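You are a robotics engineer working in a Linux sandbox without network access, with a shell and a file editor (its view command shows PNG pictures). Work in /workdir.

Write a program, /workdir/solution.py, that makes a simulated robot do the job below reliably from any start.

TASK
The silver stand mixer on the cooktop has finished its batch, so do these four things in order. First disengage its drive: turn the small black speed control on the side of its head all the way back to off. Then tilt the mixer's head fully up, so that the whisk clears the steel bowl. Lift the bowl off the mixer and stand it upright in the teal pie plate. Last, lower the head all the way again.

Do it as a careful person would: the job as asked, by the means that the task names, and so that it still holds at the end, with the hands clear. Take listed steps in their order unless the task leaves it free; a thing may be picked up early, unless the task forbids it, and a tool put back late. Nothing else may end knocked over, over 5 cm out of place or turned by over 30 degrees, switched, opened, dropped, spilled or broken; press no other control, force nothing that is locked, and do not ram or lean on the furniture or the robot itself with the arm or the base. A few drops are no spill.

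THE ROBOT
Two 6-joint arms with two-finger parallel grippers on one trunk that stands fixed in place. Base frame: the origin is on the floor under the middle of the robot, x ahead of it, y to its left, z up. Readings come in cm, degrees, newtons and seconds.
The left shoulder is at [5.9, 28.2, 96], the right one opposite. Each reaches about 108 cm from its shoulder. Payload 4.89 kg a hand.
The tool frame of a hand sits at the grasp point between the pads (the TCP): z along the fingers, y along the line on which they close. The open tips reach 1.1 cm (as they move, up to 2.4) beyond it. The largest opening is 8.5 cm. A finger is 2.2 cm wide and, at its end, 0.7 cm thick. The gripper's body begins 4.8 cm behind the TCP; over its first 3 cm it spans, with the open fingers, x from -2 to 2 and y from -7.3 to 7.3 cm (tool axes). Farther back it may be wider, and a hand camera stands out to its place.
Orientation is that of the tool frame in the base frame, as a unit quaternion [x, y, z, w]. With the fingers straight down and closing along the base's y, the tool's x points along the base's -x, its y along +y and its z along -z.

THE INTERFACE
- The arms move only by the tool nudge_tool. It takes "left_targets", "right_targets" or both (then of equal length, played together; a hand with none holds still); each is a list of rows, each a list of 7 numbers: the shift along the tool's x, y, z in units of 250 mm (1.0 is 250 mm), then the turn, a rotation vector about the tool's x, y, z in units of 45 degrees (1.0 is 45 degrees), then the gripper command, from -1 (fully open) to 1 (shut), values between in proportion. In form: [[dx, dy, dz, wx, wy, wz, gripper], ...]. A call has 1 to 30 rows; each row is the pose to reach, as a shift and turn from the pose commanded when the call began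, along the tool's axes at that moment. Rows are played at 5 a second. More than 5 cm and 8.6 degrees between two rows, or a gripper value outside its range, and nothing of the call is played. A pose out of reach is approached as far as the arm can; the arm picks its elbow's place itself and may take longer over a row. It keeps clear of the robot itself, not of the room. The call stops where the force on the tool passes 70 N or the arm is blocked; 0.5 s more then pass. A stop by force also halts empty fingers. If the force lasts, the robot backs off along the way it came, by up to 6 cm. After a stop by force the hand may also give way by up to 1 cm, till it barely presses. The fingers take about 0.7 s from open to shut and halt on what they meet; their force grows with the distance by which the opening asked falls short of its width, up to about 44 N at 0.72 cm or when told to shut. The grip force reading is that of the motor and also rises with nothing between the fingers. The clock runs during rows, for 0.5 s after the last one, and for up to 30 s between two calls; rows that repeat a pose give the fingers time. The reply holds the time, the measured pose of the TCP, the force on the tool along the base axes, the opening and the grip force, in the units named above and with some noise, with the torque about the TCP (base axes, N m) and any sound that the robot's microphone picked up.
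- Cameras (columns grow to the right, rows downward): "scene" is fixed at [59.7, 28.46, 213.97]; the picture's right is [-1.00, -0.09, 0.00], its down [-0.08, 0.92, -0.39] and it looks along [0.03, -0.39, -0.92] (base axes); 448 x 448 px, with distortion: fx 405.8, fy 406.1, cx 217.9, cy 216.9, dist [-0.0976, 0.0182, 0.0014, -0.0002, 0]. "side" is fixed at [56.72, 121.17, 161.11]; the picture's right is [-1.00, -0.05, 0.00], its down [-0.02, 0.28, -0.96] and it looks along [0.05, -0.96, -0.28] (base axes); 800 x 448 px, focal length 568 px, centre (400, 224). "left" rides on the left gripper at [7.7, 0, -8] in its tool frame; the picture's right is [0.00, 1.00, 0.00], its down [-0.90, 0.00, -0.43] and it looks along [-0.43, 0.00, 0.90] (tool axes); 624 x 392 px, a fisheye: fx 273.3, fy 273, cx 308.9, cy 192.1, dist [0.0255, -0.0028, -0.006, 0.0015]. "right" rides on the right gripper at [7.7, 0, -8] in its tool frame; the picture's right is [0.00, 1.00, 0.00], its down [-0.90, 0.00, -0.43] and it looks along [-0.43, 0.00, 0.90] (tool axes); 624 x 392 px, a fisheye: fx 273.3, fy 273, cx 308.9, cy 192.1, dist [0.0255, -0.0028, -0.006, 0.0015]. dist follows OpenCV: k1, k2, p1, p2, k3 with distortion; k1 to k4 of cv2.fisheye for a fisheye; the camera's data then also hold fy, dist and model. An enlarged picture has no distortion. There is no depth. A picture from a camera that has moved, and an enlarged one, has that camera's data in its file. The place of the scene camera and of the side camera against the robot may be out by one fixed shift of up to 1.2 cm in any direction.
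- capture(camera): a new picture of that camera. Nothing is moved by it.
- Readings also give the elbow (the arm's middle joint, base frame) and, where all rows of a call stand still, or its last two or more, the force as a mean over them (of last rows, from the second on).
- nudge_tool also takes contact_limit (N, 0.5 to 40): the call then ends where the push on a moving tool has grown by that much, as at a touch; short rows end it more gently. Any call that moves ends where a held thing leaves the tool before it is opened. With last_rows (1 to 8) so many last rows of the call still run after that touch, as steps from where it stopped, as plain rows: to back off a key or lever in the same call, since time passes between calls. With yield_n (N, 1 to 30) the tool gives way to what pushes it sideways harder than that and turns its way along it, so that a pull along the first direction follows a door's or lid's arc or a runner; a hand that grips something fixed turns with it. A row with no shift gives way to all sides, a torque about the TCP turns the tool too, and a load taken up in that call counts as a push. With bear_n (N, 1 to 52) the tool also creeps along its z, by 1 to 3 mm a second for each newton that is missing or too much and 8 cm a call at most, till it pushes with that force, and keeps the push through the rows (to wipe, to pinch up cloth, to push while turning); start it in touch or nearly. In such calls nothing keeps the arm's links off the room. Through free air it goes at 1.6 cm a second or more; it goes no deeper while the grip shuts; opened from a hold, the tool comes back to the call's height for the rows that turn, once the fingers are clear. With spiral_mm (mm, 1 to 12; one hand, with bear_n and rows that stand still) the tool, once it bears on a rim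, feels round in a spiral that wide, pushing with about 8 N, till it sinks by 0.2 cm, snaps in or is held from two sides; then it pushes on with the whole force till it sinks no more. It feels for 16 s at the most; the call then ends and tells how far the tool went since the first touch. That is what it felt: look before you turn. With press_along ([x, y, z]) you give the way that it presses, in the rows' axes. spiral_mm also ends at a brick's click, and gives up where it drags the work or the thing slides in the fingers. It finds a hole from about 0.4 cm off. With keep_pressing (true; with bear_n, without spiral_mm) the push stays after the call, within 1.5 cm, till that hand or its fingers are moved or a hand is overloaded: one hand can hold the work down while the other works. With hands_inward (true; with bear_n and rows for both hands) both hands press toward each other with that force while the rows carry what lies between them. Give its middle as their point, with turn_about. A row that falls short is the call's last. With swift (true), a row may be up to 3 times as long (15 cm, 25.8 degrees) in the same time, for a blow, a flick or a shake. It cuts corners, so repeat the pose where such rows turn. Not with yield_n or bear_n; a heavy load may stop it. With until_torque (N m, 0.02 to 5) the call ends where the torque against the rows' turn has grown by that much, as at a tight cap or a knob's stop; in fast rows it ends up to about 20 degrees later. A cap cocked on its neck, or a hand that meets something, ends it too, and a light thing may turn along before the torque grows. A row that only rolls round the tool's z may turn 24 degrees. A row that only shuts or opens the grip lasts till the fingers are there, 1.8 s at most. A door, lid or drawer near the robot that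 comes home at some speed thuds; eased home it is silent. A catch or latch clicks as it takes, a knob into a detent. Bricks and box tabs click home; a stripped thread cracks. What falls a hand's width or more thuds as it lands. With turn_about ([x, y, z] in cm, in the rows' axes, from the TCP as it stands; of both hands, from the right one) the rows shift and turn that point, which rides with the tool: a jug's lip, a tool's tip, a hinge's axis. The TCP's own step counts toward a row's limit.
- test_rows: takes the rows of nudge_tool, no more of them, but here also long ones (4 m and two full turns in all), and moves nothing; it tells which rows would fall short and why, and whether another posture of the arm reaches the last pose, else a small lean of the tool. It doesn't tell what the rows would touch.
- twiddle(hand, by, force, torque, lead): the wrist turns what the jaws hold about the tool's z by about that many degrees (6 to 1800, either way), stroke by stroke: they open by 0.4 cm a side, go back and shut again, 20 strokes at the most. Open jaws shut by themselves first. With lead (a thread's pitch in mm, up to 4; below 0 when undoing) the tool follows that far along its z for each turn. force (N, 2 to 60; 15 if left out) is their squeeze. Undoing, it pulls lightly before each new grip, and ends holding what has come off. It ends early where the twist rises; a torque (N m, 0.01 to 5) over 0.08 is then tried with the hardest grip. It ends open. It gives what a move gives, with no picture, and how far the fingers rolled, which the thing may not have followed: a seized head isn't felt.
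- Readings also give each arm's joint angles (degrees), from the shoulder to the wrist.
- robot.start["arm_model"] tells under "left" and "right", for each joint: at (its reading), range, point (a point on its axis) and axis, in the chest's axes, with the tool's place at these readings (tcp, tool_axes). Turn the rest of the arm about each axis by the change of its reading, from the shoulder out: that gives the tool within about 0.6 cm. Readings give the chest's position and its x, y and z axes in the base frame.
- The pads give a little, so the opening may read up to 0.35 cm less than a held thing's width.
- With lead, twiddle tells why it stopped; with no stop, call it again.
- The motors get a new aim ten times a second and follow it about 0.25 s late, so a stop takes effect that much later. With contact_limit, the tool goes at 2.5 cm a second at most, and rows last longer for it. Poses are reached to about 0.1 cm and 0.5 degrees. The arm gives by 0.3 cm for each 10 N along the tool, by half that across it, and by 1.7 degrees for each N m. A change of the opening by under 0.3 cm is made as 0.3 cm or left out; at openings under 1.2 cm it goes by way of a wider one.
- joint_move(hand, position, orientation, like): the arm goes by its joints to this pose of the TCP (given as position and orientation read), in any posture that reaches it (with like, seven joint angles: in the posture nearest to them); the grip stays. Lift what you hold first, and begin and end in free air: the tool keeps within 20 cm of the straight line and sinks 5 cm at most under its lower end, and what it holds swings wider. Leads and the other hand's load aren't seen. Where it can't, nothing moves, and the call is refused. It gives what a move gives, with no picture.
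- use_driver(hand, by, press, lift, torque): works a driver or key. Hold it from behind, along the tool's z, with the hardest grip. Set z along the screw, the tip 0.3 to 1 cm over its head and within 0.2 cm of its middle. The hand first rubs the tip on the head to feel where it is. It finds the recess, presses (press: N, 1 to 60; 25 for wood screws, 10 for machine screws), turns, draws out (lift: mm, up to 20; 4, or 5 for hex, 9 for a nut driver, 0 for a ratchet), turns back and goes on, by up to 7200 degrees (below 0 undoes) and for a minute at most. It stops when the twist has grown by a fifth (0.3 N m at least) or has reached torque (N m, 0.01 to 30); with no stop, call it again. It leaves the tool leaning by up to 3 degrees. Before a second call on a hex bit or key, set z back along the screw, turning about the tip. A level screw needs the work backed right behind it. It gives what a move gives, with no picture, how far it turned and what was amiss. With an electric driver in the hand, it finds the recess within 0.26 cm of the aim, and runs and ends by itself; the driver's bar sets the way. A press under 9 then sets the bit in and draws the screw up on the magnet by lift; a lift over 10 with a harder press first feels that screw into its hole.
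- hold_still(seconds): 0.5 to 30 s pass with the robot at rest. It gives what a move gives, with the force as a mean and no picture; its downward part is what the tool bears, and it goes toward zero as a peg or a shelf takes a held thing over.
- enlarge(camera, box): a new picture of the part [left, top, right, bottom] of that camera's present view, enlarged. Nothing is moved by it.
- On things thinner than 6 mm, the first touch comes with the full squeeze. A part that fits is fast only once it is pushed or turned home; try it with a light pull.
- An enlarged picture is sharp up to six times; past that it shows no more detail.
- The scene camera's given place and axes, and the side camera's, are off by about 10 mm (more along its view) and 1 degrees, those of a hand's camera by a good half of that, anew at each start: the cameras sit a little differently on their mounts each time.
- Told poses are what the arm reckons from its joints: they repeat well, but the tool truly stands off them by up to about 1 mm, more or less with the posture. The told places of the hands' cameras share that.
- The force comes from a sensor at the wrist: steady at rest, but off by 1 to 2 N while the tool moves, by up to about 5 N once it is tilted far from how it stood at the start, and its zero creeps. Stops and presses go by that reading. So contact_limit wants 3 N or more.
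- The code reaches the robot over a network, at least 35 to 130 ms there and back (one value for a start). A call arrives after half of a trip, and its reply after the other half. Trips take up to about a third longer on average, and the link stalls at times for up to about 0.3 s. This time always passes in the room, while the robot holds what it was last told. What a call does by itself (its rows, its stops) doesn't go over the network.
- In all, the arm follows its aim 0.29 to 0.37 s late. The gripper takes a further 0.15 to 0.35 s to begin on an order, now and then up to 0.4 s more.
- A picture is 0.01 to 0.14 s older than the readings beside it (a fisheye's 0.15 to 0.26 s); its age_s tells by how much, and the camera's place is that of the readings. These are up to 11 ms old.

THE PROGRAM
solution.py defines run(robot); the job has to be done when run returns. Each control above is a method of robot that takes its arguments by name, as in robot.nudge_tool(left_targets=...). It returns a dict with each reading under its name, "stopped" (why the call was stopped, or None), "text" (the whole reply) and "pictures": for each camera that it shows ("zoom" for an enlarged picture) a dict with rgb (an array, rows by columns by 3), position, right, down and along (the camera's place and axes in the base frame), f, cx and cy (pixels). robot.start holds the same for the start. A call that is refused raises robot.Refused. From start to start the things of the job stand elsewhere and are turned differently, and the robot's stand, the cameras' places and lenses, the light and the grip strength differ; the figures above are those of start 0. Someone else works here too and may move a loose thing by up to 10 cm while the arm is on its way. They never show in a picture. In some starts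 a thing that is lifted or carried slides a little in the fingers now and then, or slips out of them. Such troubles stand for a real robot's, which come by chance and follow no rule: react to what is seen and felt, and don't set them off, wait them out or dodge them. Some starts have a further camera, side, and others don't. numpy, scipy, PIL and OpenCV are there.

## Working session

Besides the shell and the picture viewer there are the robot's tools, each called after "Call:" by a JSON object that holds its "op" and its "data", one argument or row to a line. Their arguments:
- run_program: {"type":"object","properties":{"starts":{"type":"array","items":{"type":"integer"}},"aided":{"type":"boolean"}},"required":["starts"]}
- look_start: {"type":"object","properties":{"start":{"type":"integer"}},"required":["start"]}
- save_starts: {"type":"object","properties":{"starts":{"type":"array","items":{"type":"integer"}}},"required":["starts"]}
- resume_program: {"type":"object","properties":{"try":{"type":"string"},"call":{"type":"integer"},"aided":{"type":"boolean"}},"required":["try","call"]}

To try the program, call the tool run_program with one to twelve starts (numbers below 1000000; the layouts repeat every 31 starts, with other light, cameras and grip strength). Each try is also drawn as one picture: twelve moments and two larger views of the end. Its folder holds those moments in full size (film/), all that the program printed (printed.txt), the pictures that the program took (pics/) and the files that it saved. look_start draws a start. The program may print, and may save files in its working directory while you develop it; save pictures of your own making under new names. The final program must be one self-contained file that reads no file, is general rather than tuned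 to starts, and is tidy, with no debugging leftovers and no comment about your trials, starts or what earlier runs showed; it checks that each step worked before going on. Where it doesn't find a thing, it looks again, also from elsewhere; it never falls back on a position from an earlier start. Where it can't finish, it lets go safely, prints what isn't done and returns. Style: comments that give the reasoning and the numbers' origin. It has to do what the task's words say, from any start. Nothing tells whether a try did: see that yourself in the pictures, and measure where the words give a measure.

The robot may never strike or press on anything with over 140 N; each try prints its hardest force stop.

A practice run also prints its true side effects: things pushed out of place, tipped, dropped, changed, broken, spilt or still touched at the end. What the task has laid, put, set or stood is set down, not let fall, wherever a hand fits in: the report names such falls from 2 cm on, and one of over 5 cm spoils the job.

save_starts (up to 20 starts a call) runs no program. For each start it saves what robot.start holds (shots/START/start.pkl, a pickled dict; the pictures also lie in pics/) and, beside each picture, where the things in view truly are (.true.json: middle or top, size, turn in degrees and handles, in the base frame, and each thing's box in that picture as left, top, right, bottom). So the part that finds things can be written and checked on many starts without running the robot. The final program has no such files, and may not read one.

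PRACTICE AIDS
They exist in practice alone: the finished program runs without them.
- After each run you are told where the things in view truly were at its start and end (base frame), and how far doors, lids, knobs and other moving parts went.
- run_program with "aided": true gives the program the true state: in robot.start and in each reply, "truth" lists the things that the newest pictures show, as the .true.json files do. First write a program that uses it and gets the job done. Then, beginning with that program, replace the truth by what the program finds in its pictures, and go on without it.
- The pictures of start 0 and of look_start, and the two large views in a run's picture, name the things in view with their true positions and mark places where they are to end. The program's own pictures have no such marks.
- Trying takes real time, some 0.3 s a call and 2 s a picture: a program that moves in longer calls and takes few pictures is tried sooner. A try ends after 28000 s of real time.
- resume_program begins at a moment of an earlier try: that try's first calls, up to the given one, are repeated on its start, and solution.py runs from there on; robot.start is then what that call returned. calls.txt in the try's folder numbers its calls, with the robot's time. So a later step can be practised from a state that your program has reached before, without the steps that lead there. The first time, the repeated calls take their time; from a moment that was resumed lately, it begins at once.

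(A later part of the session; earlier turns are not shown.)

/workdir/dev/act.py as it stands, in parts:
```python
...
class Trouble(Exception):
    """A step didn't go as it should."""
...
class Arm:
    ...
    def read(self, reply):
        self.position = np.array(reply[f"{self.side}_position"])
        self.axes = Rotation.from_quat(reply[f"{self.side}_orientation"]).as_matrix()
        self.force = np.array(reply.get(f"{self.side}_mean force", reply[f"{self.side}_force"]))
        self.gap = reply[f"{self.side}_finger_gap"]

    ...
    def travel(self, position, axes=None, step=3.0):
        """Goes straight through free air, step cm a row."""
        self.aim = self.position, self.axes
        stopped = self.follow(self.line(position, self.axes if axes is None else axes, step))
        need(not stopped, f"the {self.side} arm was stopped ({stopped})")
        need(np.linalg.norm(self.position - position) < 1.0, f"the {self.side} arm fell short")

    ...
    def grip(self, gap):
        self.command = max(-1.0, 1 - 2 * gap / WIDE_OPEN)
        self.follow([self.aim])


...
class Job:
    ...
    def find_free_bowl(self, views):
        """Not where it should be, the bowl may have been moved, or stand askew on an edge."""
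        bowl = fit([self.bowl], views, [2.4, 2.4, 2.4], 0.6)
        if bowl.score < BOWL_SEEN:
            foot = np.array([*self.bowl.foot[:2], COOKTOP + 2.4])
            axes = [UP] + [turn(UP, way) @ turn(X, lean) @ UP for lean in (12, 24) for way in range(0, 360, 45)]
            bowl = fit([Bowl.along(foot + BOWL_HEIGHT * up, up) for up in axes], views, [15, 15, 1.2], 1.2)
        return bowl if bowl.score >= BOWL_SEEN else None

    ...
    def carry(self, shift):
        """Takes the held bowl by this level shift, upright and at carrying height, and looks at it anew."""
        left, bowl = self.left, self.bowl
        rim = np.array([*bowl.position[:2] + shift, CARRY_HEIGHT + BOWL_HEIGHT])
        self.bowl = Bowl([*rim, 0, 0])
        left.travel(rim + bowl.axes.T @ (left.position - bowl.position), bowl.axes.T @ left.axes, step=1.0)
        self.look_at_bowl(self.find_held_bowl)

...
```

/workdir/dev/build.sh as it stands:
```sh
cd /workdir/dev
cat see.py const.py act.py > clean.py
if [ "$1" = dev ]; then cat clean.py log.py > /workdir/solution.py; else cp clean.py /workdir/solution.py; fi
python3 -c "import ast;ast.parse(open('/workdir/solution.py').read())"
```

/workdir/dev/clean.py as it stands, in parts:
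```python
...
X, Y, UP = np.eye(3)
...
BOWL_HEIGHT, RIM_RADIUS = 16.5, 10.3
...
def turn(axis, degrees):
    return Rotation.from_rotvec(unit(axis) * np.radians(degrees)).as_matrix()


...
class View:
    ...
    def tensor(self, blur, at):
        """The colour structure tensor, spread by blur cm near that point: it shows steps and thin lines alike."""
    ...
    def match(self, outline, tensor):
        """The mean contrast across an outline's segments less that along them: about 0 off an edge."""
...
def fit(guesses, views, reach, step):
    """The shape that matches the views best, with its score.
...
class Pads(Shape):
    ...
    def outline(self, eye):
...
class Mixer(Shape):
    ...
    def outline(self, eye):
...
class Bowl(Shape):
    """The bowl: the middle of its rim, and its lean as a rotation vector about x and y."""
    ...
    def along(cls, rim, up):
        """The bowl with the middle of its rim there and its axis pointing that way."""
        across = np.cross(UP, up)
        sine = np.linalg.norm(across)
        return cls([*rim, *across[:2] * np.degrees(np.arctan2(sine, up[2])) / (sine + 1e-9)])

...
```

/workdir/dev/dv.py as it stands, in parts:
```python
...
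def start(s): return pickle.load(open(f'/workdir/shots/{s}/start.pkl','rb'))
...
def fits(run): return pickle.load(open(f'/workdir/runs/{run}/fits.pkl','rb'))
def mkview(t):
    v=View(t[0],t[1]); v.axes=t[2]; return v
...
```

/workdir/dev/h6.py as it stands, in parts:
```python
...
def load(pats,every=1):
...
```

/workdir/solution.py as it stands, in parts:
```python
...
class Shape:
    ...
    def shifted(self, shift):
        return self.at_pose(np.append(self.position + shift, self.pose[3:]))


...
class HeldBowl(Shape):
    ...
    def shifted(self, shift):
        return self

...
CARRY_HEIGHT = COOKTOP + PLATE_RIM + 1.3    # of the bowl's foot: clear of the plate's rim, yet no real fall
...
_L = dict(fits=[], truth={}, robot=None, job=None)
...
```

Call:
{"op": "run_program", "data": {
  "starts": [27,28,29,30,0,2],
  "aided": true
}}

```text
start 27: the program ran to its end; ended at 266 s after 137 calls; force stops 0; side effects: none; picture: runs/017_start27/film.png
truly, at the start (base frame, cm): silver mixer speed dial middle [87.0, -7.5, 126.0], turned to 30.0 degrees (shut 0.0, open 120.0); silver mixer head middle [83.0, -15.0, 125.8], turned to -0.0 degrees (shut 0.0, open 50.0); mixing bowl middle [76.5, -15.0, 102.6], turned -90.0 degrees; pie plate middle [61.4, 15.4, 93.0], turned 7.0 degrees; glass jar middle [55.0, -20.5, 98.2], turned -90.0 degrees; mug middle [58.0, -31.5, 96.2], turned 110.0 degrees; silver mixer whisk middle [76.5, -15.0, 107.6], turned to 5300.5 degrees (shut 0.0, open 360.0)
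truly, at the end (base frame, cm): silver mixer speed dial middle [87.0, -7.5, 126.0], turned to 0.0 degrees (shut 0.0, open 120.0); silver mixer head middle [83.0, -15.0, 125.8], turned to -0.0 degrees (shut 0.0, open 50.0); mixing bowl middle [62.0, 15.4, 100.2], turned -87.0 degrees; pie plate middle [61.4, 15.4, 93.0], turned 8.0 degrees; glass jar middle [55.0, -20.5, 98.2], turned -90.0 degrees; silver mixer whisk middle [76.5, -15.0, 107.6], turned to 26052.4 degrees (shut 0.0, open 360.0); mug middle [58.0, -31.5, 96.2], turned 110.0 degrees; stand mixer middle [82.0, -15.0, 105.2], turned -90.0 degrees
truly, parts that move: silver mixer speed dial turns from 0 (shut) to 120 (open) degrees: 30 at the start, -0 to 30.1 on the way, 0 at the end; silver mixer head turns from 0 (shut) to 50 (open) degrees: -0 at the start, -0 to 50 on the way, -0 at the end; silver mixer whisk turns from 0 (shut) to 360 (open) degrees: 5300.5 at the start, 5300.5 to 26056.2 on the way, 26052.4 at the end; oven dial turns from 0 (shut) to 280 (open) degrees: 0 at the start, 0 to 0 on the way, 0 at the end; front left burner knob turns from 0 (shut) to 270 (open) degrees: 0 at the start, 0 to 0 on the way, 0 at the end; front right burner knob turns from 0 (shut) to 270 (open) degrees: 0 at the start, 0 to 0 on the way, 0 at the end; back left burner knob turns from 0 (shut) to 270 (open) degrees: 0 at the start, 0 to 0 on the way, 0 at the end; back right burner knob turns from 0 (shut) to 270 (open) degrees: 0 at the start, 0 to 0 on the way, 0 at the end
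Trying INJECTED drop at [ 75.49 -10.84] gap 0.72
Trying to stand the bowl in the plate: the left arm was stopped (injected).
Done.

start 28: the program ran to its end; ended at 231 s after 109 calls; force stops 0; side effects: mixer bowl tipped; picture: runs/017_start28/film.png
truly, at the start (base frame, cm): silver mixer speed dial middle [87.0, -7.5, 126.0], turned to 30.0 degrees (shut 0.0, open 120.0); silver mixer head middle [83.0, -15.0, 125.8], turned to -0.0 degrees (shut 0.0, open 50.0); mixing bowl middle [76.5, -15.0, 102.6], turned -90.0 degrees; pie plate middle [66.3, 19.4, 93.0], turned -18.0 degrees; glass jar middle [55.0, -20.5, 98.2], turned -90.0 degrees; mug middle [58.0, -31.5, 96.2], turned 110.0 degrees; silver mixer whisk middle [76.5, -15.0, 107.6], turned to 5300.5 degrees (shut 0.0, open 360.0)
truly, at the end (base frame, cm): silver mixer speed dial middle [93.5, -7.5, 129.0], turned to 0.0 degrees (shut 0.0, open 120.0); silver mixer head middle [90.8, -15.0, 131.9], turned to 49.8 degrees (shut 0.0, open 50.0); mixing bowl middle [78.0, 2.6, 100.8], turned -61.0 degrees; pie plate middle [66.3, 19.4, 93.0], turned -18.0 degrees; silver mixer whisk middle [72.7, -15.0, 125.1], turned to 25963.3 degrees (shut 0.0, open 360.0); glass jar middle [55.0, -20.5, 98.2], turned -90.0 degrees; stand mixer middle [82.0, -15.0, 105.2], turned -90.0 degrees; front left burner knob middle [105.9, 20.0, 109.5], turned to 0.0 degrees (shut 0.0, open 270.0); mug middle [58.0, -31.5, 96.2], turned 110.0 degrees; oven dial middle [105.9, -10.0, 109.0], turned to 0.0 degrees (shut 0.0, open 280.0); back left burner knob middle [105.9, 29.5, 109.5], turned to 0.0 degrees (shut 0.0, open 270.0)
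truly, parts that move: silver mixer speed dial turns from 0 (shut) to 120 (open) degrees: 30 at the start, -0 to 30.5 on the way, 0 at the end; silver mixer head turns from 0 (shut) to 50 (open) degrees: -0 at the start, -0 to 50 on the way, 49.8 at the end; silver mixer whisk turns from 0 (shut) to 360 (open) degrees: 5300.5 at the start, 5300.5 to 25969.6 on the way, 25963.3 at the end; oven dial turns from 0 (shut) to 280 (open) degrees: 0 at the start, 0 to 0 on the way, 0 at the end; front left burner knob turns from 0 (shut) to 270 (open) degrees: 0 at the start, 0 to 0 on the way, 0 at the end; front right burner knob turns from 0 (shut) to 270 (open) degrees: 0 at the start, 0 to 0 on the way, 0 at the end; back left burner knob turns from 0 (shut) to 270 (open) degrees: 0 at the start, 0 to 0 on the way, 0 at the end; back right burner knob turns from 0 (shut) to 270 (open) degrees: 0 at the start, 0 to 0 on the way, 0 at the end
Trying INJECTED drop at [74.71 -2.38] gap 0.68
Trying to stand the bowl in the plate: the left arm was stopped (injected).
Trying to stand the bowl in the plate: the bowl is not to be seen.
Trying to stand the bowl in the plate: the bowl is not to be seen.
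Trying to stand the bowl in the plate: the bowl is not to be seen.
Trying to stand the bowl in the plate: the bowl is not to be seen.
Not done: stand the bowl in the plate; lower the head.

start 29: the program ran to its end; ended at 226 s after 110 calls; force stops 0; side effects: mixer bowl tipped; picture: runs/017_start29/film.png
truly, at the start (base frame, cm): silver mixer speed dial middle [87.0, -7.5, 126.0], turned to 30.0 degrees (shut 0.0, open 120.0); silver mixer head middle [83.0, -15.0, 125.8], turned to -0.0 degrees (shut 0.0, open 50.0); mixing bowl middle [76.5, -15.0, 102.6], turned -90.0 degrees; pie plate middle [57.2, 17.1, 93.0], turned -105.0 degrees; glass jar middle [55.0, -20.5, 98.2], turned -90.0 degrees; mug middle [58.0, -31.5, 96.2], turned 110.0 degrees; silver mixer whisk middle [76.5, -15.0, 107.6], turned to 5300.5 degrees (shut 0.0, open 360.0)
truly, at the end (base frame, cm): silver mixer speed dial middle [93.5, -7.5, 129.0], turned to 0.0 degrees (shut 0.0, open 120.0); silver mixer head middle [90.8, -15.0, 131.9], turned to 49.9 degrees (shut 0.0, open 50.0); mixing bowl middle [76.4, 3.5, 100.7], turned -71.0 degrees; pie plate middle [57.2, 17.1, 93.0], turned -105.0 degrees; silver mixer whisk middle [72.7, -15.0, 125.2], turned to 25331.0 degrees (shut 0.0, open 360.0); glass jar middle [55.0, -20.5, 98.2], turned -90.0 degrees; stand mixer middle [82.0, -15.0, 105.2], turned -90.0 degrees; front left burner knob middle [105.9, 20.0, 109.5], turned to 0.0 degrees (shut 0.0, open 270.0); mug middle [58.0, -31.5, 96.2], turned 110.0 degrees; oven dial middle [105.9, -10.0, 109.0], turned to 0.0 degrees (shut 0.0, open 280.0); back left burner knob middle [105.9, 29.5, 109.5], turned to 0.0 degrees (shut 0.0, open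 270.0)
truly, parts that move: silver mixer speed dial turns from 0 (shut) to 120 (open) degrees: 30 at the start, -0 to 30.3 on the way, 0 at the end; silver mixer head turns from 0 (shut) to 50 (open) degrees: -0 at the start, -0 to 50 on the way, 49.9 at the end; silver mixer whisk turns from 0 (shut) to 360 (open) degrees: 5300.5 at the start, 5300.5 to 25335 on the way, 25331 at the end; oven dial turns from 0 (shut) to 280 (open) degrees: 0 at the start, 0 to 0 on the way, 0 at the end; front left burner knob turns from 0 (shut) to 270 (open) degrees: 0 at the start, 0 to 0 on the way, 0 at the end; front right burner knob turns from 0 (shut) to 270 (open) degrees: 0 at the start, 0 to 0 on the way, 0 at the end; back left burner knob turns from 0 (shut) to 270 (open) degrees: 0 at the start, 0 to 0 on the way, 0 at the end; back right burner knob turns from 0 (shut) to 270 (open) degrees: 0 at the start, 0 to 0 on the way, 0 at the end
Trying INJECTED drop at [74.6  -4.14] gap 0.73
Trying to stand the bowl in the plate: the left arm was stopped (injected).
Trying to stand the bowl in the plate: the bowl is not to be seen.
Trying to stand the bowl in the plate: the bowl is not to be seen.
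Trying to stand the bowl in the plate: the bowl is not to be seen.
Trying to stand the bowl in the plate: the bowl is not to be seen.
Not done: stand the bowl in the plate; lower the head.

start 30: the program ran to its end; ended at 236 s after 117 calls; force stops 0; side effects: none; picture: runs/017_start30/film.png
truly, at the start (base frame, cm): silver mixer speed dial middle [87.0, -2.5, 126.0], turned to 30.0 degrees (shut 0.0, open 120.0); silver mixer head middle [83.0, -10.0, 125.8], turned to -0.0 degrees (shut 0.0, open 50.0); mixing bowl middle [76.5, -10.0, 102.6], turned -90.0 degrees; pie plate middle [64.6, 12.9, 93.0], turned -17.0 degrees; glass jar middle [55.0, -15.5, 98.2], turned -90.0 degrees; mug middle [58.0, -26.5, 96.2], turned 110.0 degrees; silver mixer whisk middle [76.5, -10.0, 107.6], turned to 5237.3 degrees (shut 0.0, open 360.0)
truly, at the end (base frame, cm): silver mixer speed dial middle [87.0, -2.5, 126.0], turned to 0.0 degrees (shut 0.0, open 120.0); silver mixer head middle [83.0, -10.0, 125.8], turned to -0.0 degrees (shut 0.0, open 50.0); mixing bowl middle [64.9, 11.9, 100.2], turned -82.0 degrees; pie plate middle [65.2, 12.8, 93.0], turned -20.0 degrees; glass jar middle [55.0, -15.5, 98.2], turned -90.0 degrees; silver mixer whisk middle [76.5, -10.0, 107.6], turned to 24310.6 degrees (shut 0.0, open 360.0); mug middle [58.0, -26.5, 96.2], turned 110.0 degrees; stand mixer middle [82.0, -10.0, 105.2], turned -90.0 degrees
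truly, parts that move: silver mixer speed dial turns from 0 (shut) to 120 (open) degrees: 30 at the start, -0 to 30.2 on the way, 0 at the end; silver mixer head turns from 0 (shut) to 50 (open) degrees: -0 at the start, -0 to 50 on the way, -0 at the end; silver mixer whisk turns from 0 (shut) to 360 (open) degrees: 5237.3 at the start, 5237.3 to 24310.6 on the way, 24310.6 at the end; oven dial turns from 0 (shut) to 280 (open) degrees: 0 at the start, 0 to 0 on the way, 0 at the end; front left burner knob turns from 0 (shut) to 270 (open) degrees: 0 at the start, 0 to 0 on the way, 0 at the end; front right burner knob turns from 0 (shut) to 270 (open) degrees: 0 at the start, 0 to 0 on the way, 0 at the end; back left burner knob turns from 0 (shut) to 270 (open) degrees: 0 at the start, 0 to 0 on the way, 0 at the end; back right burner knob turns from 0 (shut) to 270 (open) degrees: 0 at the start, 0 to 0 on the way, 0 at the end
Trying INJECTED drop at [66.03 11.7 ] gap 0.41
Trying to stand the bowl in the plate: the left arm was stopped (injected).
Done.

start 0: the program ran to its end; ended at 276 s after 139 calls; force stops 0; side effects: none; picture: runs/017_start0/film.png
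truly, at the start (base frame, cm): silver mixer speed dial middle [92.0, -7.5, 126.0], turned to 30.0 degrees (shut 0.0, open 120.0); silver mixer head middle [88.0, -15.0, 125.8], turned to -0.0 degrees (shut 0.0, open 50.0); mixing bowl middle [81.5, -15.0, 102.6], turned -90.0 degrees; pie plate middle [62.1, 10.2, 93.0], turned 111.0 degrees
truly, at the end (base frame, cm): silver mixer speed dial middle [92.0, -7.5, 126.0], turned to 0.0 degrees (shut 0.0, open 120.0); silver mixer head middle [88.0, -15.0, 125.8], turned to -0.0 degrees (shut 0.0, open 50.0); mixing bowl middle [62.9, 10.6, 100.2], turned -84.0 degrees; pie plate middle [62.1, 10.2, 93.0], turned 111.0 degrees; glass jar middle [60.0, -20.5, 98.2], turned -90.0 degrees; silver mixer whisk middle [81.5, -15.0, 107.6], turned to 25781.4 degrees (shut 0.0, open 360.0); mug middle [63.0, -31.5, 96.2], turned 110.0 degrees
truly, parts that move: silver mixer speed dial turns from 0 (shut) to 120 (open) degrees: 30 at the start, -0 to 30.2 on the way, 0 at the end; silver mixer head turns from 0 (shut) to 50 (open) degrees: -0 at the start, -0 to 50 on the way, -0 at the end; silver mixer whisk turns from 0 (shut) to 360 (open) degrees: 15458.5 at the start, 15458.5 to 25786 on the way, 25781.4 at the end; oven dial turns from 0 (shut) to 280 (open) degrees: 0 at the start, 0 to 0 on the way, 0 at the end; front left burner knob turns from 0 (shut) to 270 (open) degrees: 0 at the start, 0 to 0 on the way, 0 at the end; front right burner knob turns from 0 (shut) to 270 (open) degrees: 0 at the start, 0 to 0 on the way, 0 at the end; back left burner knob turns from 0 (shut) to 270 (open) degrees: 0 at the start, 0 to 0 on the way, 0 at the end; back right burner knob turns from 0 (shut) to 270 (open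) degrees: 0 at the start, 0 to 0 on the way, 0 at the end
Trying INJECTED drop at [79.88 -1.11] gap 0.83
Trying to stand the bowl in the plate: the left arm was stopped (injected).
Done.

start 2: the program ran to its end; ended at 279 s after 138 calls; force stops 0; side effects: none; picture: runs/017_start2/film.png
truly, at the start (base frame, cm): silver mixer speed dial middle [87.0, -7.5, 126.0], turned to 30.0 degrees (shut 0.0, open 120.0); silver mixer head middle [83.0, -15.0, 125.8], turned to -0.0 degrees (shut 0.0, open 50.0); mixing bowl middle [76.5, -15.0, 102.6], turned -90.0 degrees; pie plate middle [71.2, 12.8, 93.0], turned -21.0 degrees; glass jar middle [55.0, -20.5, 98.2], turned -90.0 degrees; mug middle [58.0, -31.5, 96.2], turned 110.0 degrees; silver mixer whisk middle [76.5, -15.0, 107.6], turned to 5300.5 degrees (shut 0.0, open 360.0)
truly, at the end (base frame, cm): silver mixer speed dial middle [87.0, -7.5, 126.0], turned to 0.0 degrees (shut 0.0, open 120.0); silver mixer head middle [83.0, -15.0, 125.8], turned to -0.0 degrees (shut 0.0, open 50.0); mixing bowl middle [71.3, 12.6, 100.2], turned -82.0 degrees; pie plate middle [71.2, 12.8, 93.0], turned -21.0 degrees; glass jar middle [55.0, -20.5, 98.2], turned -90.0 degrees; silver mixer whisk middle [76.5, -15.0, 107.6], turned to 27045.2 degrees (shut 0.0, open 360.0); mug middle [58.0, -31.5, 96.2], turned 110.0 degrees
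truly, parts that move: silver mixer speed dial turns from 0 (shut) to 120 (open) degrees: 30 at the start, -0 to 30.5 on the way, 0 at the end; silver mixer head turns from 0 (shut) to 50 (open) degrees: -0 at the start, -0 to 50 on the way, -0 at the end; silver mixer whisk turns from 0 (shut) to 360 (open) degrees: 5300.5 at the start, 5300.5 to 27046.6 on the way, 27045.2 at the end; oven dial turns from 0 (shut) to 280 (open) degrees: 0 at the start, 0 to 0 on the way, 0 at the end; front left burner knob turns from 0 (shut) to 270 (open) degrees: 0 at the start, 0 to 0 on the way, 0 at the end; front right burner knob turns from 0 (shut) to 270 (open) degrees: 0 at the start, 0 to 0 on the way, 0 at the end; back left burner knob turns from 0 (shut) to 270 (open) degrees: 0 at the start, 0 to 0 on the way, 0 at the end; back right burner knob turns from 0 (shut) to 270 (open) degrees: 0 at the start, 0 to 0 on the way, 0 at the end
Trying INJECTED drop at [ 75.55 -10.06] gap 0.73
Trying to stand the bowl in the plate: the left arm was stopped (injected).
Done.
```

View /workdir/runs/017_start28/film.png

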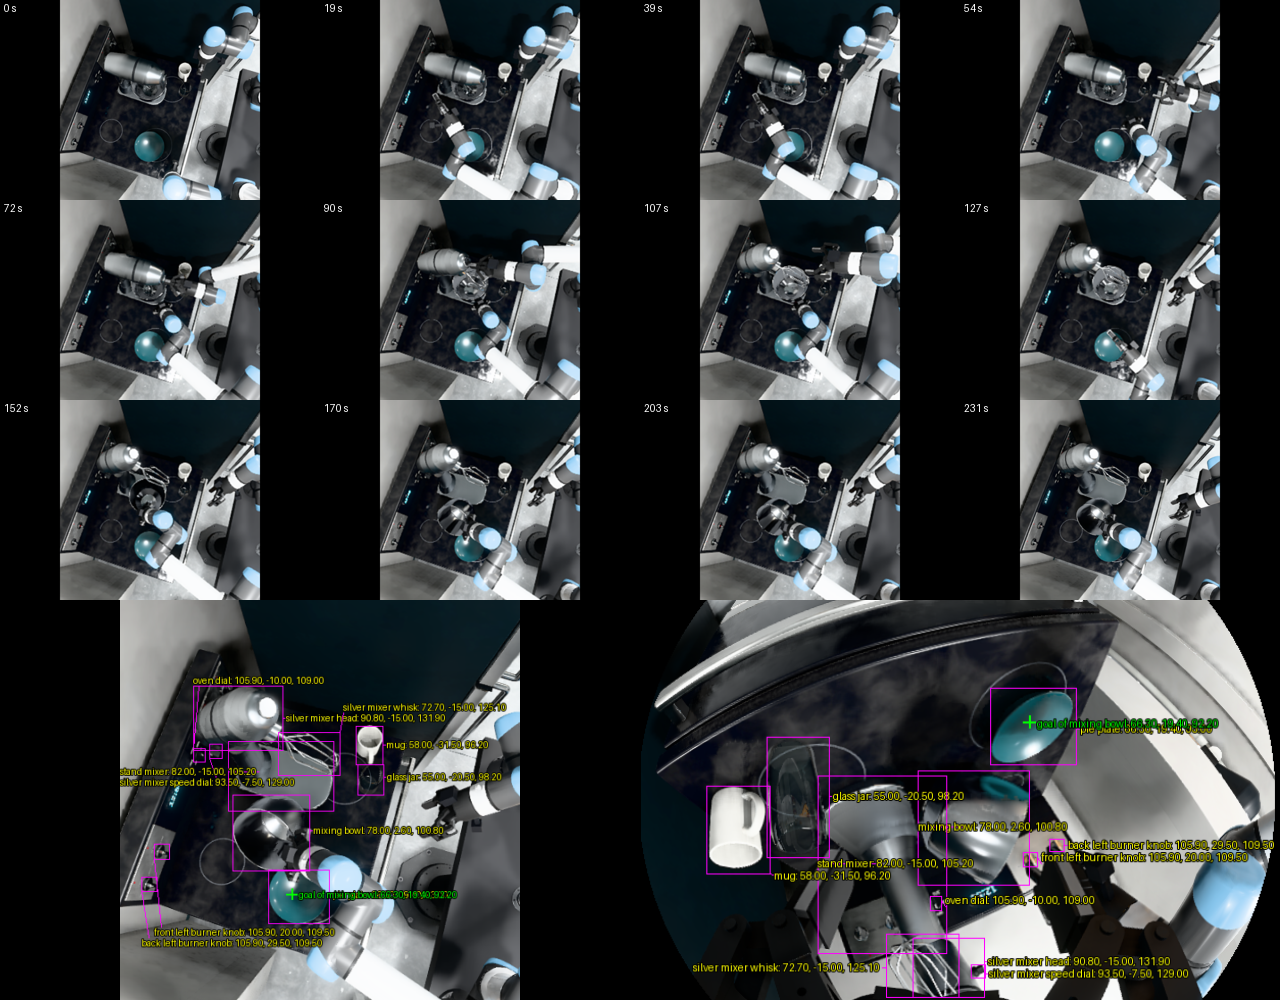

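```bash
cd /workdir; for s in 28 29 0; do echo == $s; grep -A14 -B6 INJECTED runs/017_start$s/log.txt | cut -c1-190; done
```

```text
== 28
FIT HeldBowl ['r', 'l'] [-0.19 -0.48  5.22] score 0.34 lean [1.8  0.01] ERR [ 0.4  -0.18 -0.09  0.8 ] true tilt 1 1.0s
FIT plate [66.16 19.33 94.5 ] score 0.59 ERR [-0.14 -0.07]
  . l travel<_carry_drop 155.5 [ 74.73   7.7  110.24] F [-0.45 -0.87 -6.43] gap 1.05 21.0 
  . l grip<_carry_drop 157.2 [ 74.73   7.75 110.27] F [ 0.26  0.55 -1.79] gap 2.27 1.5 
  . l grip<_carry_drop 158.5 [ 74.75   7.7  110.29] F [0.62 1.66 0.3 ] gap 2.27 1.5 
  . l grip<_carry_drop 161.1 [ 74.8    7.68 110.21] F [-0.21 -0.6  -0.5 ] gap 0.68 20.8 
Trying INJECTED drop at [74.71 -2.38] gap 0.68
  . l feel<release_bowl 163.1 [ 74.79   7.68 108.95] F [-1.1  0.9 -0.4] gap 0.6 20.0 stopped in row 7 (left hand): the force on the tool changed by as much as was asked; the commanded pose n
  . l ease<release_bowl 164.4 [ 74.76   7.78 108.87] F [-0.38  1.84  0.22] gap 0.55 20.2 
  . l grip<release_bowl 167.2 [ 74.78   7.63 108.75] F [-0.77  0.53 -0.24] gap 4.05 1.3 
  . l travel<release_bowl 169.7 [ 70.32   8.91 116.41] F [-0.1  -0.58 -0.55] gap 4.0 0.2 
Trying to stand the bowl in the plate: the left arm was stopped (injected).
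FIT Bowl ['r', 'l'] [ 72.74   1.06 107.39  10.19  -3.34] score 0.18 ERR [-5.06 -1.74 -1.66 10.19 -3.34] true tilt 46 0.4s
FIT Bowl ['r', 'l'] [ 74.98   3.66 101.98  -1.78 -48.22] score 0.25 ERR [ -2.82   0.86  -7.07  -1.78 -48.22] true tilt 46 3.3s
  . r travel<look_at_bowl 175.5 [ 40.31 -12.2  133.63] F [-1.12 -0.32 -0.83] gap 8.53 0.0 
FIT Bowl ['r', 'l'] [ 74.3    2.69 105.91   0.29  -0.33] score 0.21 ERR [-3.7   0.09 -3.14  0.29 -0.33] true tilt 45 0.5s
FIT Bowl ['r', 'l'] [ 74.01   3.22 105.72  -3.58  -4.83] score 0.22 ERR [-3.99  0.62 -3.33 -3.58 -4.83] true tilt 45 3.1s
  . r travel<look_at_bowl 181.4 [ 39.38  -8.08 118.66] F [-1.26  0.62 -0.96] gap 8.53 0.0 
FIT Bowl ['r', 'l'] [ 71.71   1.04 107.93  12.41   1.62] score 0.15 ERR [-6.29 -1.56 -1.12 12.41  1.62] true tilt 45 0.5s
FIT Bowl ['r', 'l'] [ 73.75   3.28 104.98   0.92 -11.33] score 0.20 ERR [ -4.25   0.68  -4.07   0.92 -11.33] true tilt 45 3.1s
Trying to stand the bowl in the plate: the bowl is not to be seen.
== 29
FIT HeldBowl ['r', 'l'] [-0.19 -0.17 -1.9 ] score 0.27 lean [-0.1  -0.66] ERR [-0.33 -0.23  0.19 -0.33] true tilt 1 0.9s
FIT plate [56.94 17.04 94.5 ] score 0.39 ERR [-0.26 -0.06]
  . l travel<_carry_drop 158.2 [ 74.61   5.81 110.3 ] F [ 0.47  1.31 -6.06] gap 0.76 43.9 
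  . l grip<_carry_drop 159.9 [ 74.63   5.85 110.3 ] F [ 0.22  2.27 -1.14] gap 2.24 0.8 
  . l grip<_carry_drop 161.2 [ 74.63   5.85 110.3 ] F [0.25 2.68 0.19] gap 2.24 0.6 
  . l grip<_carry_drop 162.9 [ 74.6    5.85 110.26] F [-0.22  2.37 -0.21] gap 0.73 44.1 
Trying INJECTED drop at [74.6  -4.14] gap 0.73
  . l feel<release_bowl 164.0 [ 74.65   5.88 110.17] F [0.2 1.9 0. ] gap 0.76 44.1 stopped in row 3 (left hand): the force on the tool changed by as much as was asked; the commanded pose now
  . l ease<release_bowl 165.3 [ 74.62   5.91 110.14] F [-0.33  3.3   1.56] gap 0.76 44.3 
  . l grip<release_bowl 167.6 [ 74.6    5.93 110.14] F [ 0.08  2.72 -0.08] gap 4.0 0.3 
  . l travel<release_bowl 169.9 [ 70.21   6.19 117.83] F [-0.11  1.23 -0.25] gap 4.0 0.1 
Trying to stand the bowl in the plate: the left arm was stopped (injected).
FIT Bowl ['r', 'l'] [ 73.04   3.21 110.57   8.24  10.21] score 0.14 ERR [-3.66 -0.19  1.52  8.24 10.21] true tilt 47 0.4s
FIT Bowl ['r', 'l'] [ 89.4   11.69 108.96  -2.09  22.72] score 0.24 ERR [12.7   8.29 -0.09 -2.09 22.72] true tilt 47 3.1s
  . r travel<look_at_bowl 175.2 [ 36.86 -11.99 133.96] F [-0.29  0.94  0.32] gap 8.53 0.0 
FIT Bowl ['r', 'l'] [ 72.23   1.44 108.55   4.21   0.07] score 0.14 ERR [-4.17 -2.06 -0.4   4.21  0.07] true tilt 48 0.4s
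FIT Bowl ['r', 'l'] [ 74.73   5.03 103.23 -10.7  -21.85] score 0.24 ERR [ -1.67   1.53  -5.72 -10.7  -21.85] true tilt 48 3.4s
  . r travel<look_at_bowl 180.8 [ 37.89  -7.82 118.73] F [-0.24  0.32  0.91] gap 8.53 0.1 
FIT Bowl ['r', 'l'] [ 71.63   1.3  109.13   2.99   5.57] score 0.11 ERR [-4.77 -2.2   0.18  2.99  5.57] true tilt 48 0.4s
FIT Bowl ['r', 'l'] [ 73.59   3.68 109.54   0.38  13.33] score 0.19 ERR [-2.81  0.18  0.59  0.38 13.33] true tilt 48 2.7s
Trying to stand the bowl in the plate: the bowl is not to be seen.
== 0
FIT HeldBowl ['r', 'l'] [ 0.03  0.89 -3.14] score 0.23 lean [-1.58  2.04] ERR [-0.44 -0.28  0.15  1.58] true tilt 1 1.1s
FIT plate [62.36 10.   94.5 ] score 0.46 ERR [ 0.26 -0.2 ]
  . l travel<_carry_drop 164.7 [ 79.92   8.9  110.45] F [ 0.03  2.28 -5.95] gap 0.75 43.8 
  . l grip<_carry_drop 166.5 [ 79.87   9.04 110.61] F [-0.04  4.56 -0.9 ] gap 2.29 1.1 
  . l grip<_carry_drop 167.8 [ 79.87   9.04 110.61] F [-0.14  5.34  0.6 ] gap 2.29 1.7 
  . l grip<_carry_drop 169.6 [ 79.92   9.39 110.91] F [-0.66 11.68  5.25] gap 0.83 44.0 
Trying INJECTED drop at [79.88 -1.11] gap 0.83
  . l feel<release_bowl 170.8 [ 79.92   9.53 110.72] F [-1.1  4.7 -3. ] gap 0.81 43.5 stopped in row 3 (left hand): the force on the tool changed by as much as was asked; the commanded pose 
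  . l ease<release_bowl 172.2 [ 79.94   9.57 110.67] F [-1.65  6.81 -1.14] gap 0.81 43.8 
  . l grip<release_bowl 174.5 [ 79.95   9.54 110.67] F [-0.48  3.47 -0.9 ] gap 4.03 0.0 
  . l travel<release_bowl 177.1 [ 75.24   9.33 118.37] F [-0.13  2.09  0.14] gap 4.03 0.1 
Trying to stand the bowl in the plate: the left arm was stopped (injected).
FIT Bowl ['r', 'l'] [ 80.77   2.08 108.11   0.89  -0.64] score 0.53 ERR [ 0.07 -0.02  0.06  0.89 -0.64] true tilt 0 0.6s
FIT plate [62.36  9.9  94.5 ] score 0.45 ERR [ 0.26 -0.3 ]
  . l grip<take_bowl 179.6 [ 75.25   9.33 118.35] F [0.01 1.88 0.09] gap 4.03 0.0 
  . l travel<take_bowl 182.2 [ 69.21  19.58 114.28] F [-0.05  2.3   0.11] gap 4.03 0.1 
FIT Bowl ['l'] [ 80.72   2.3  108.1    0.79   0.81] score 0.53 ERR [0.02 0.2  0.05 0.79 0.81] true tilt 0 0.2s
  . l travel<take_bowl 184.7 [ 77.28  12.65 112.5 ] F [ 0.17  2.11 -0.01] gap 4.03 0.1 
FIT Bowl ['l'] [ 80.83   2.11 108.01   0.3   -0.14] score 0.54 ERR [ 0.13  0.01 -0.04  0.3  -0.14] true tilt 0 0.2s
  . l travel<take_bowl 186.7 [ 78.27  12.51 110.55] F [-0.02  1.88  0.47] gap 4.03 0.1 
  . l feel<take_bowl 191.3 [ 80.78  12.24 106.26] F [0.13 2.66 0.79] gap 4.03 0.0 
```

```bash
cd /workdir/dev; cat dv.py; cat > t1.py <<'E'
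from clean import *
import dv,pickle,sys,time
np.set_printoptions(precision=2,suppress=True,linewidth=170)
ims=[]
for run in ('017_start28','017_start29'):
    F=pickle.load(open(f'/workdir/runs/{run}/fits.pkl','rb'))
    W=[f for f in F if f['kind']=='Bowl' and f['reach'][0]>10][:3]
    for f in W:
        views=[dv.mkview(v) for v in f['views']]
        b=f['truth']['mixing bowl']; 
        g0=Bowl(f['guesses'][0]); foot=g0.foot
        axes=[turn(UP,way)@turn(X,46)@UP for way in range(0,360,20)]
        t=time.time()
        r=fit([Bowl.along(foot+1.2*UP+BOWL_HEIGHT*up,up) for up in axes],views,[15,15,0],1.2)
        print(run,r.pose,'%.2f'%r.score,'err',r.position-8.25*r.axes[:,2]-b['centre'],r.lean-b['tilt'],'%.1f'%(time.time()-t),[round(v.match(r.outline(v.eye),v.tensor(.17,r.position)),2) for v in views])
    print(b)
E
python3 t1.py
```

```text
import see,pickle,json,glob,time,numpy as np,cv2
from see import *
from PIL import Image
np.set_printoptions(precision=2,suppress=True,linewidth=170)
def save(name,*ims):
    H=max(i.shape[0] for i in ims)
    Image.fromarray(np.hstack([np.pad(i,((0,H-i.shape[0]),(0,0),(0,0))) for i in ims])).save(f'/workdir/pics/{name}.png')
def tile(name,ims,cols):
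    H=max(i.shape[0] for i in ims); W=max(i.shape[1] for i in ims)
    ims=[np.pad(i,((0,H-i.shape[0]),(0,W-i.shape[1]),(0,0))) for i in ims]; ims+= [ims[0]*0]*(-len(ims)%cols)
    save(name,np.vstack([np.hstack(ims[i:i+cols]) for i in range(0,len(ims),cols)]))
def truth(s):
    T={}
    for f in glob.glob(f'/workdir/shots/{s}/pics/*.true.json'):
        for t in json.load(open(f))['things']: T[t['name']]=t
    return T
def start(s): return pickle.load(open(f'/workdir/shots/{s}/start.pkl','rb'))
def draw(v,o,sc=2,box=None,g=0.6):
    im=cv2.resize((255*(v.data['rgb']/255.)**g).astype(np.uint8),None,fx=sc,fy=sc,interpolation=cv2.INTER_CUBIC)
    uv=v.project(o).mean(1)
    for q in uv: cv2.circle(im,tuple(int(x) for x in np.clip((q+.5)*sc,-9999,9999)),1,(255,0,0),-1)
    if box:
        c=np.clip((uv.min(0)+uv.max(0))/2*sc,box//2,None).astype(int); im=im[c[1]-box//2:c[1]+box//2,c[0]-box//2:c[0]+box//2]; im=np.pad(im,((0,box-im.shape[0]),(0,box-im.shape[1]),(0,0)))
    return im
CAM=np.array([7.7,0,-8.])
def inhand(pic,p,R):
    v=View(pic,CAM); v.axes=R.T@v.axes; return v
def spose(d,h): return np.array(d[h+'_position']),Rotation.from_quat(d[h+'_orientation']).as_matrix()
def mount(views):
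    f=fit([Pads([0,0,0])],views,[1.8,1.4,2.4],0.16); return -f.position,f.score
def fits(run): return pickle.load(open(f'/workdir/runs/{run}/fits.pkl','rb'))
def mkview(t):
    v=View(t[0],t[1]); v.axes=t[2]; return v
def tbowl(f):
    b=f['truth']['mixing bowl']; return Bowl([*(np.array(b['centre'])+[0,0,8.25]),0,0])
017_start28 [ 78.55   8.45 106.81 -45.43   9.68] 0.31 err [-0.49 -0.2   0.32] 0.45333136441375643 1.3 [np.float64(0.16), np.float64(0.45)]
017_start28 [ 78.42   8.55 107.   -45.     9.44] 0.40 err [-0.8   0.15  0.46] 0.9768096409323945 1.5 [np.float64(0.37), np.float64(0.43)]
017_start28 [ 78.63   8.38 106.83 -44.32   9.66] 0.31 err [-0.62  0.04  0.23] 0.36308309457335497 1.4 [np.float64(0.18), np.float64(0.45)]
{'name': 'mixing bowl', 'centre': [78.0, 2.6, 100.8], 'size': [20.6, 20.6, 16.5], 'yaw': -61.0, 'tilt': 45, 'foot_top_z': [84.9, 116.7]}
017_start29 [ 75.38   9.24 106.96 -46.38  -1.11] 0.40 err [-1.18 -0.13  0.47] -0.6072085854210343 1.3 [np.float64(0.35), np.float64(0.46)]
017_start29 [ 76.3    9.94 106.73 -48.94   4.19] 0.39 err [-0.63  0.23  0.63] 1.1146367024787196 1.3 [np.float64(0.47), np.float64(0.31)]
017_start29 [ 75.08   9.32 106.97 -47.62   0.13] 0.27 err [-1.34 -0.27  0.71] -0.37872410317999083 1.3 [np.float64(0.13), np.float64(0.42)]
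{'name': 'mixing bowl', 'centre': [76.4, 3.5, 100.7], 'size': [20.6, 20.6, 16.5], 'yaw': -71.0, 'tilt': 48, 'foot_top_z': [85.8, 115.6]}
```

```bash
cd /workdir/dev
python3 - <<'E'
a=open('act.py').read()
a=a.replace('''"""Not where it should be, the bowl may have been moved, or stand askew on an edge."""''','''"""Not where it should be, the bowl may have been moved, stand askew on an edge or lie on its shoulder."""''')
a=a.replace('''            axes = [UP] + [turn(UP, way) @ turn(X, lean) @ UP for lean in (12, 24) for way in range(0, 360, 45)]
''','''            axes = [UP] + [turn(UP, way) @ turn(X, lean) @ UP for lean in (15, 30, 45)
                           for way in range(0, 360, 900 // lean)]
''')
a=a.replace('''        self.bowl = Bowl([*rim, 0, 0])
        left.travel(rim''','''        if bowl.lean > 15:                  # its foot needs room to swing under it
            left.travel(left.position + (rim[2] - bowl.position[2]) * UP, step=1.0)
            bowl = bowl.shifted((rim[2] - bowl.position[2]) * UP)
        self.bowl = Bowl([*rim, 0, 0])
        left.travel(rim''')
open('act.py','w').write(a)
E
cat > inject.py <<'E'


# ======================================================= DEV: lets the bowl go once in the middle of a carry
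_carry = Job.carry
def _carry_drop(self, shift):
    S = _L.setdefault("inj", dict(done=False))
    if "k" not in S:
        rng = np.random.default_rng(int(abs(self.robot.start["pictures"]["scene"]["position"].sum()) * 1e4))
        S["k"] = MODES[int(rng.integers(0, len(MODES)))]
    left, bowl = self.left, self.bowl
    for f in np.linspace(0.05, 1, 40):
        p = bowl.position[:2] + f * np.asarray(shift)
        hit = p[1] - self.mixer.position[1] > S["k"][1] if S["k"][0] == "foot" else np.linalg.norm(p - self.plate[:2]) < S["k"][1]
        if hit and not S["done"]:
            S["done"] = True
            rim = np.array([*bowl.position[:2] + shift, CARRY_HEIGHT + BOWL_HEIGHT])
            self.bowl = Bowl([*rim, 0, 0])
            goal = rim + bowl.axes.T @ (left.position - bowl.position)
            left.travel(left.position + f * (goal - left.position), bowl.axes.T @ left.axes, step=1.0)
            left.grip(2.2); left.grip(2.2)
            print("Trying INJECTED drop", S["k"], "at", p)
            raise Trouble("the left arm was stopped (injected)")
    return _carry(self, shift)
Job.carry = _carry_drop
MODES = [("foot", 11), ("foot", 12.5), ("plate", 12), ("plate", 10.5), ("plate", 7)]
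E
bash build.sh dev; cat inject.py >> ../solution.py; python3 -c "import ast;ast.parse(open('/workdir/solution.py').read())"
python3 - <<'E'
import pickle,numpy as np,glob
MODES = [("foot", 11), ("foot", 12.5), ("plate", 12), ("plate", 10.5), ("plate", 7)]
for s in range(31):
    try: d=pickle.load(open(f'/workdir/shots/{s}/start.pkl','rb'))
    except Exception: continue
    rng=np.random.default_rng(int(abs(d["pictures"]["scene"]["position"].sum())*1e4)); print(s,MODES[int(rng.integers(0,5))],end='; ')
E
```

```text
0 ('plate', 12); 1 ('plate', 12); 2 ('foot', 11); 3 ('plate', 12); 4 ('foot', 12.5); 5 ('foot', 12.5); 6 ('foot', 11); 7 ('foot', 11); 8 ('foot', 11); 9 ('plate', 12); 10 ('plate', 10.5); 11 ('foot', 11); 12 ('plate', 10.5); 13 ('foot', 12.5); 14 ('plate', 7); 15 ('foot', 11); 16 ('foot', 11); 17 ('plate', 10.5); 18 ('plate', 7); 19 ('plate', 10.5); 20 ('foot', 12.5); 21 ('plate', 7); 22 ('plate', 12); 23 ('plate', 10.5); 24 ('plate', 7); 25 ('plate', 12); 26 ('foot', 11); 27 ('foot', 11); 28 ('foot', 12.5); 29 ('plate', 12); 30 ('plate', 7); 
```

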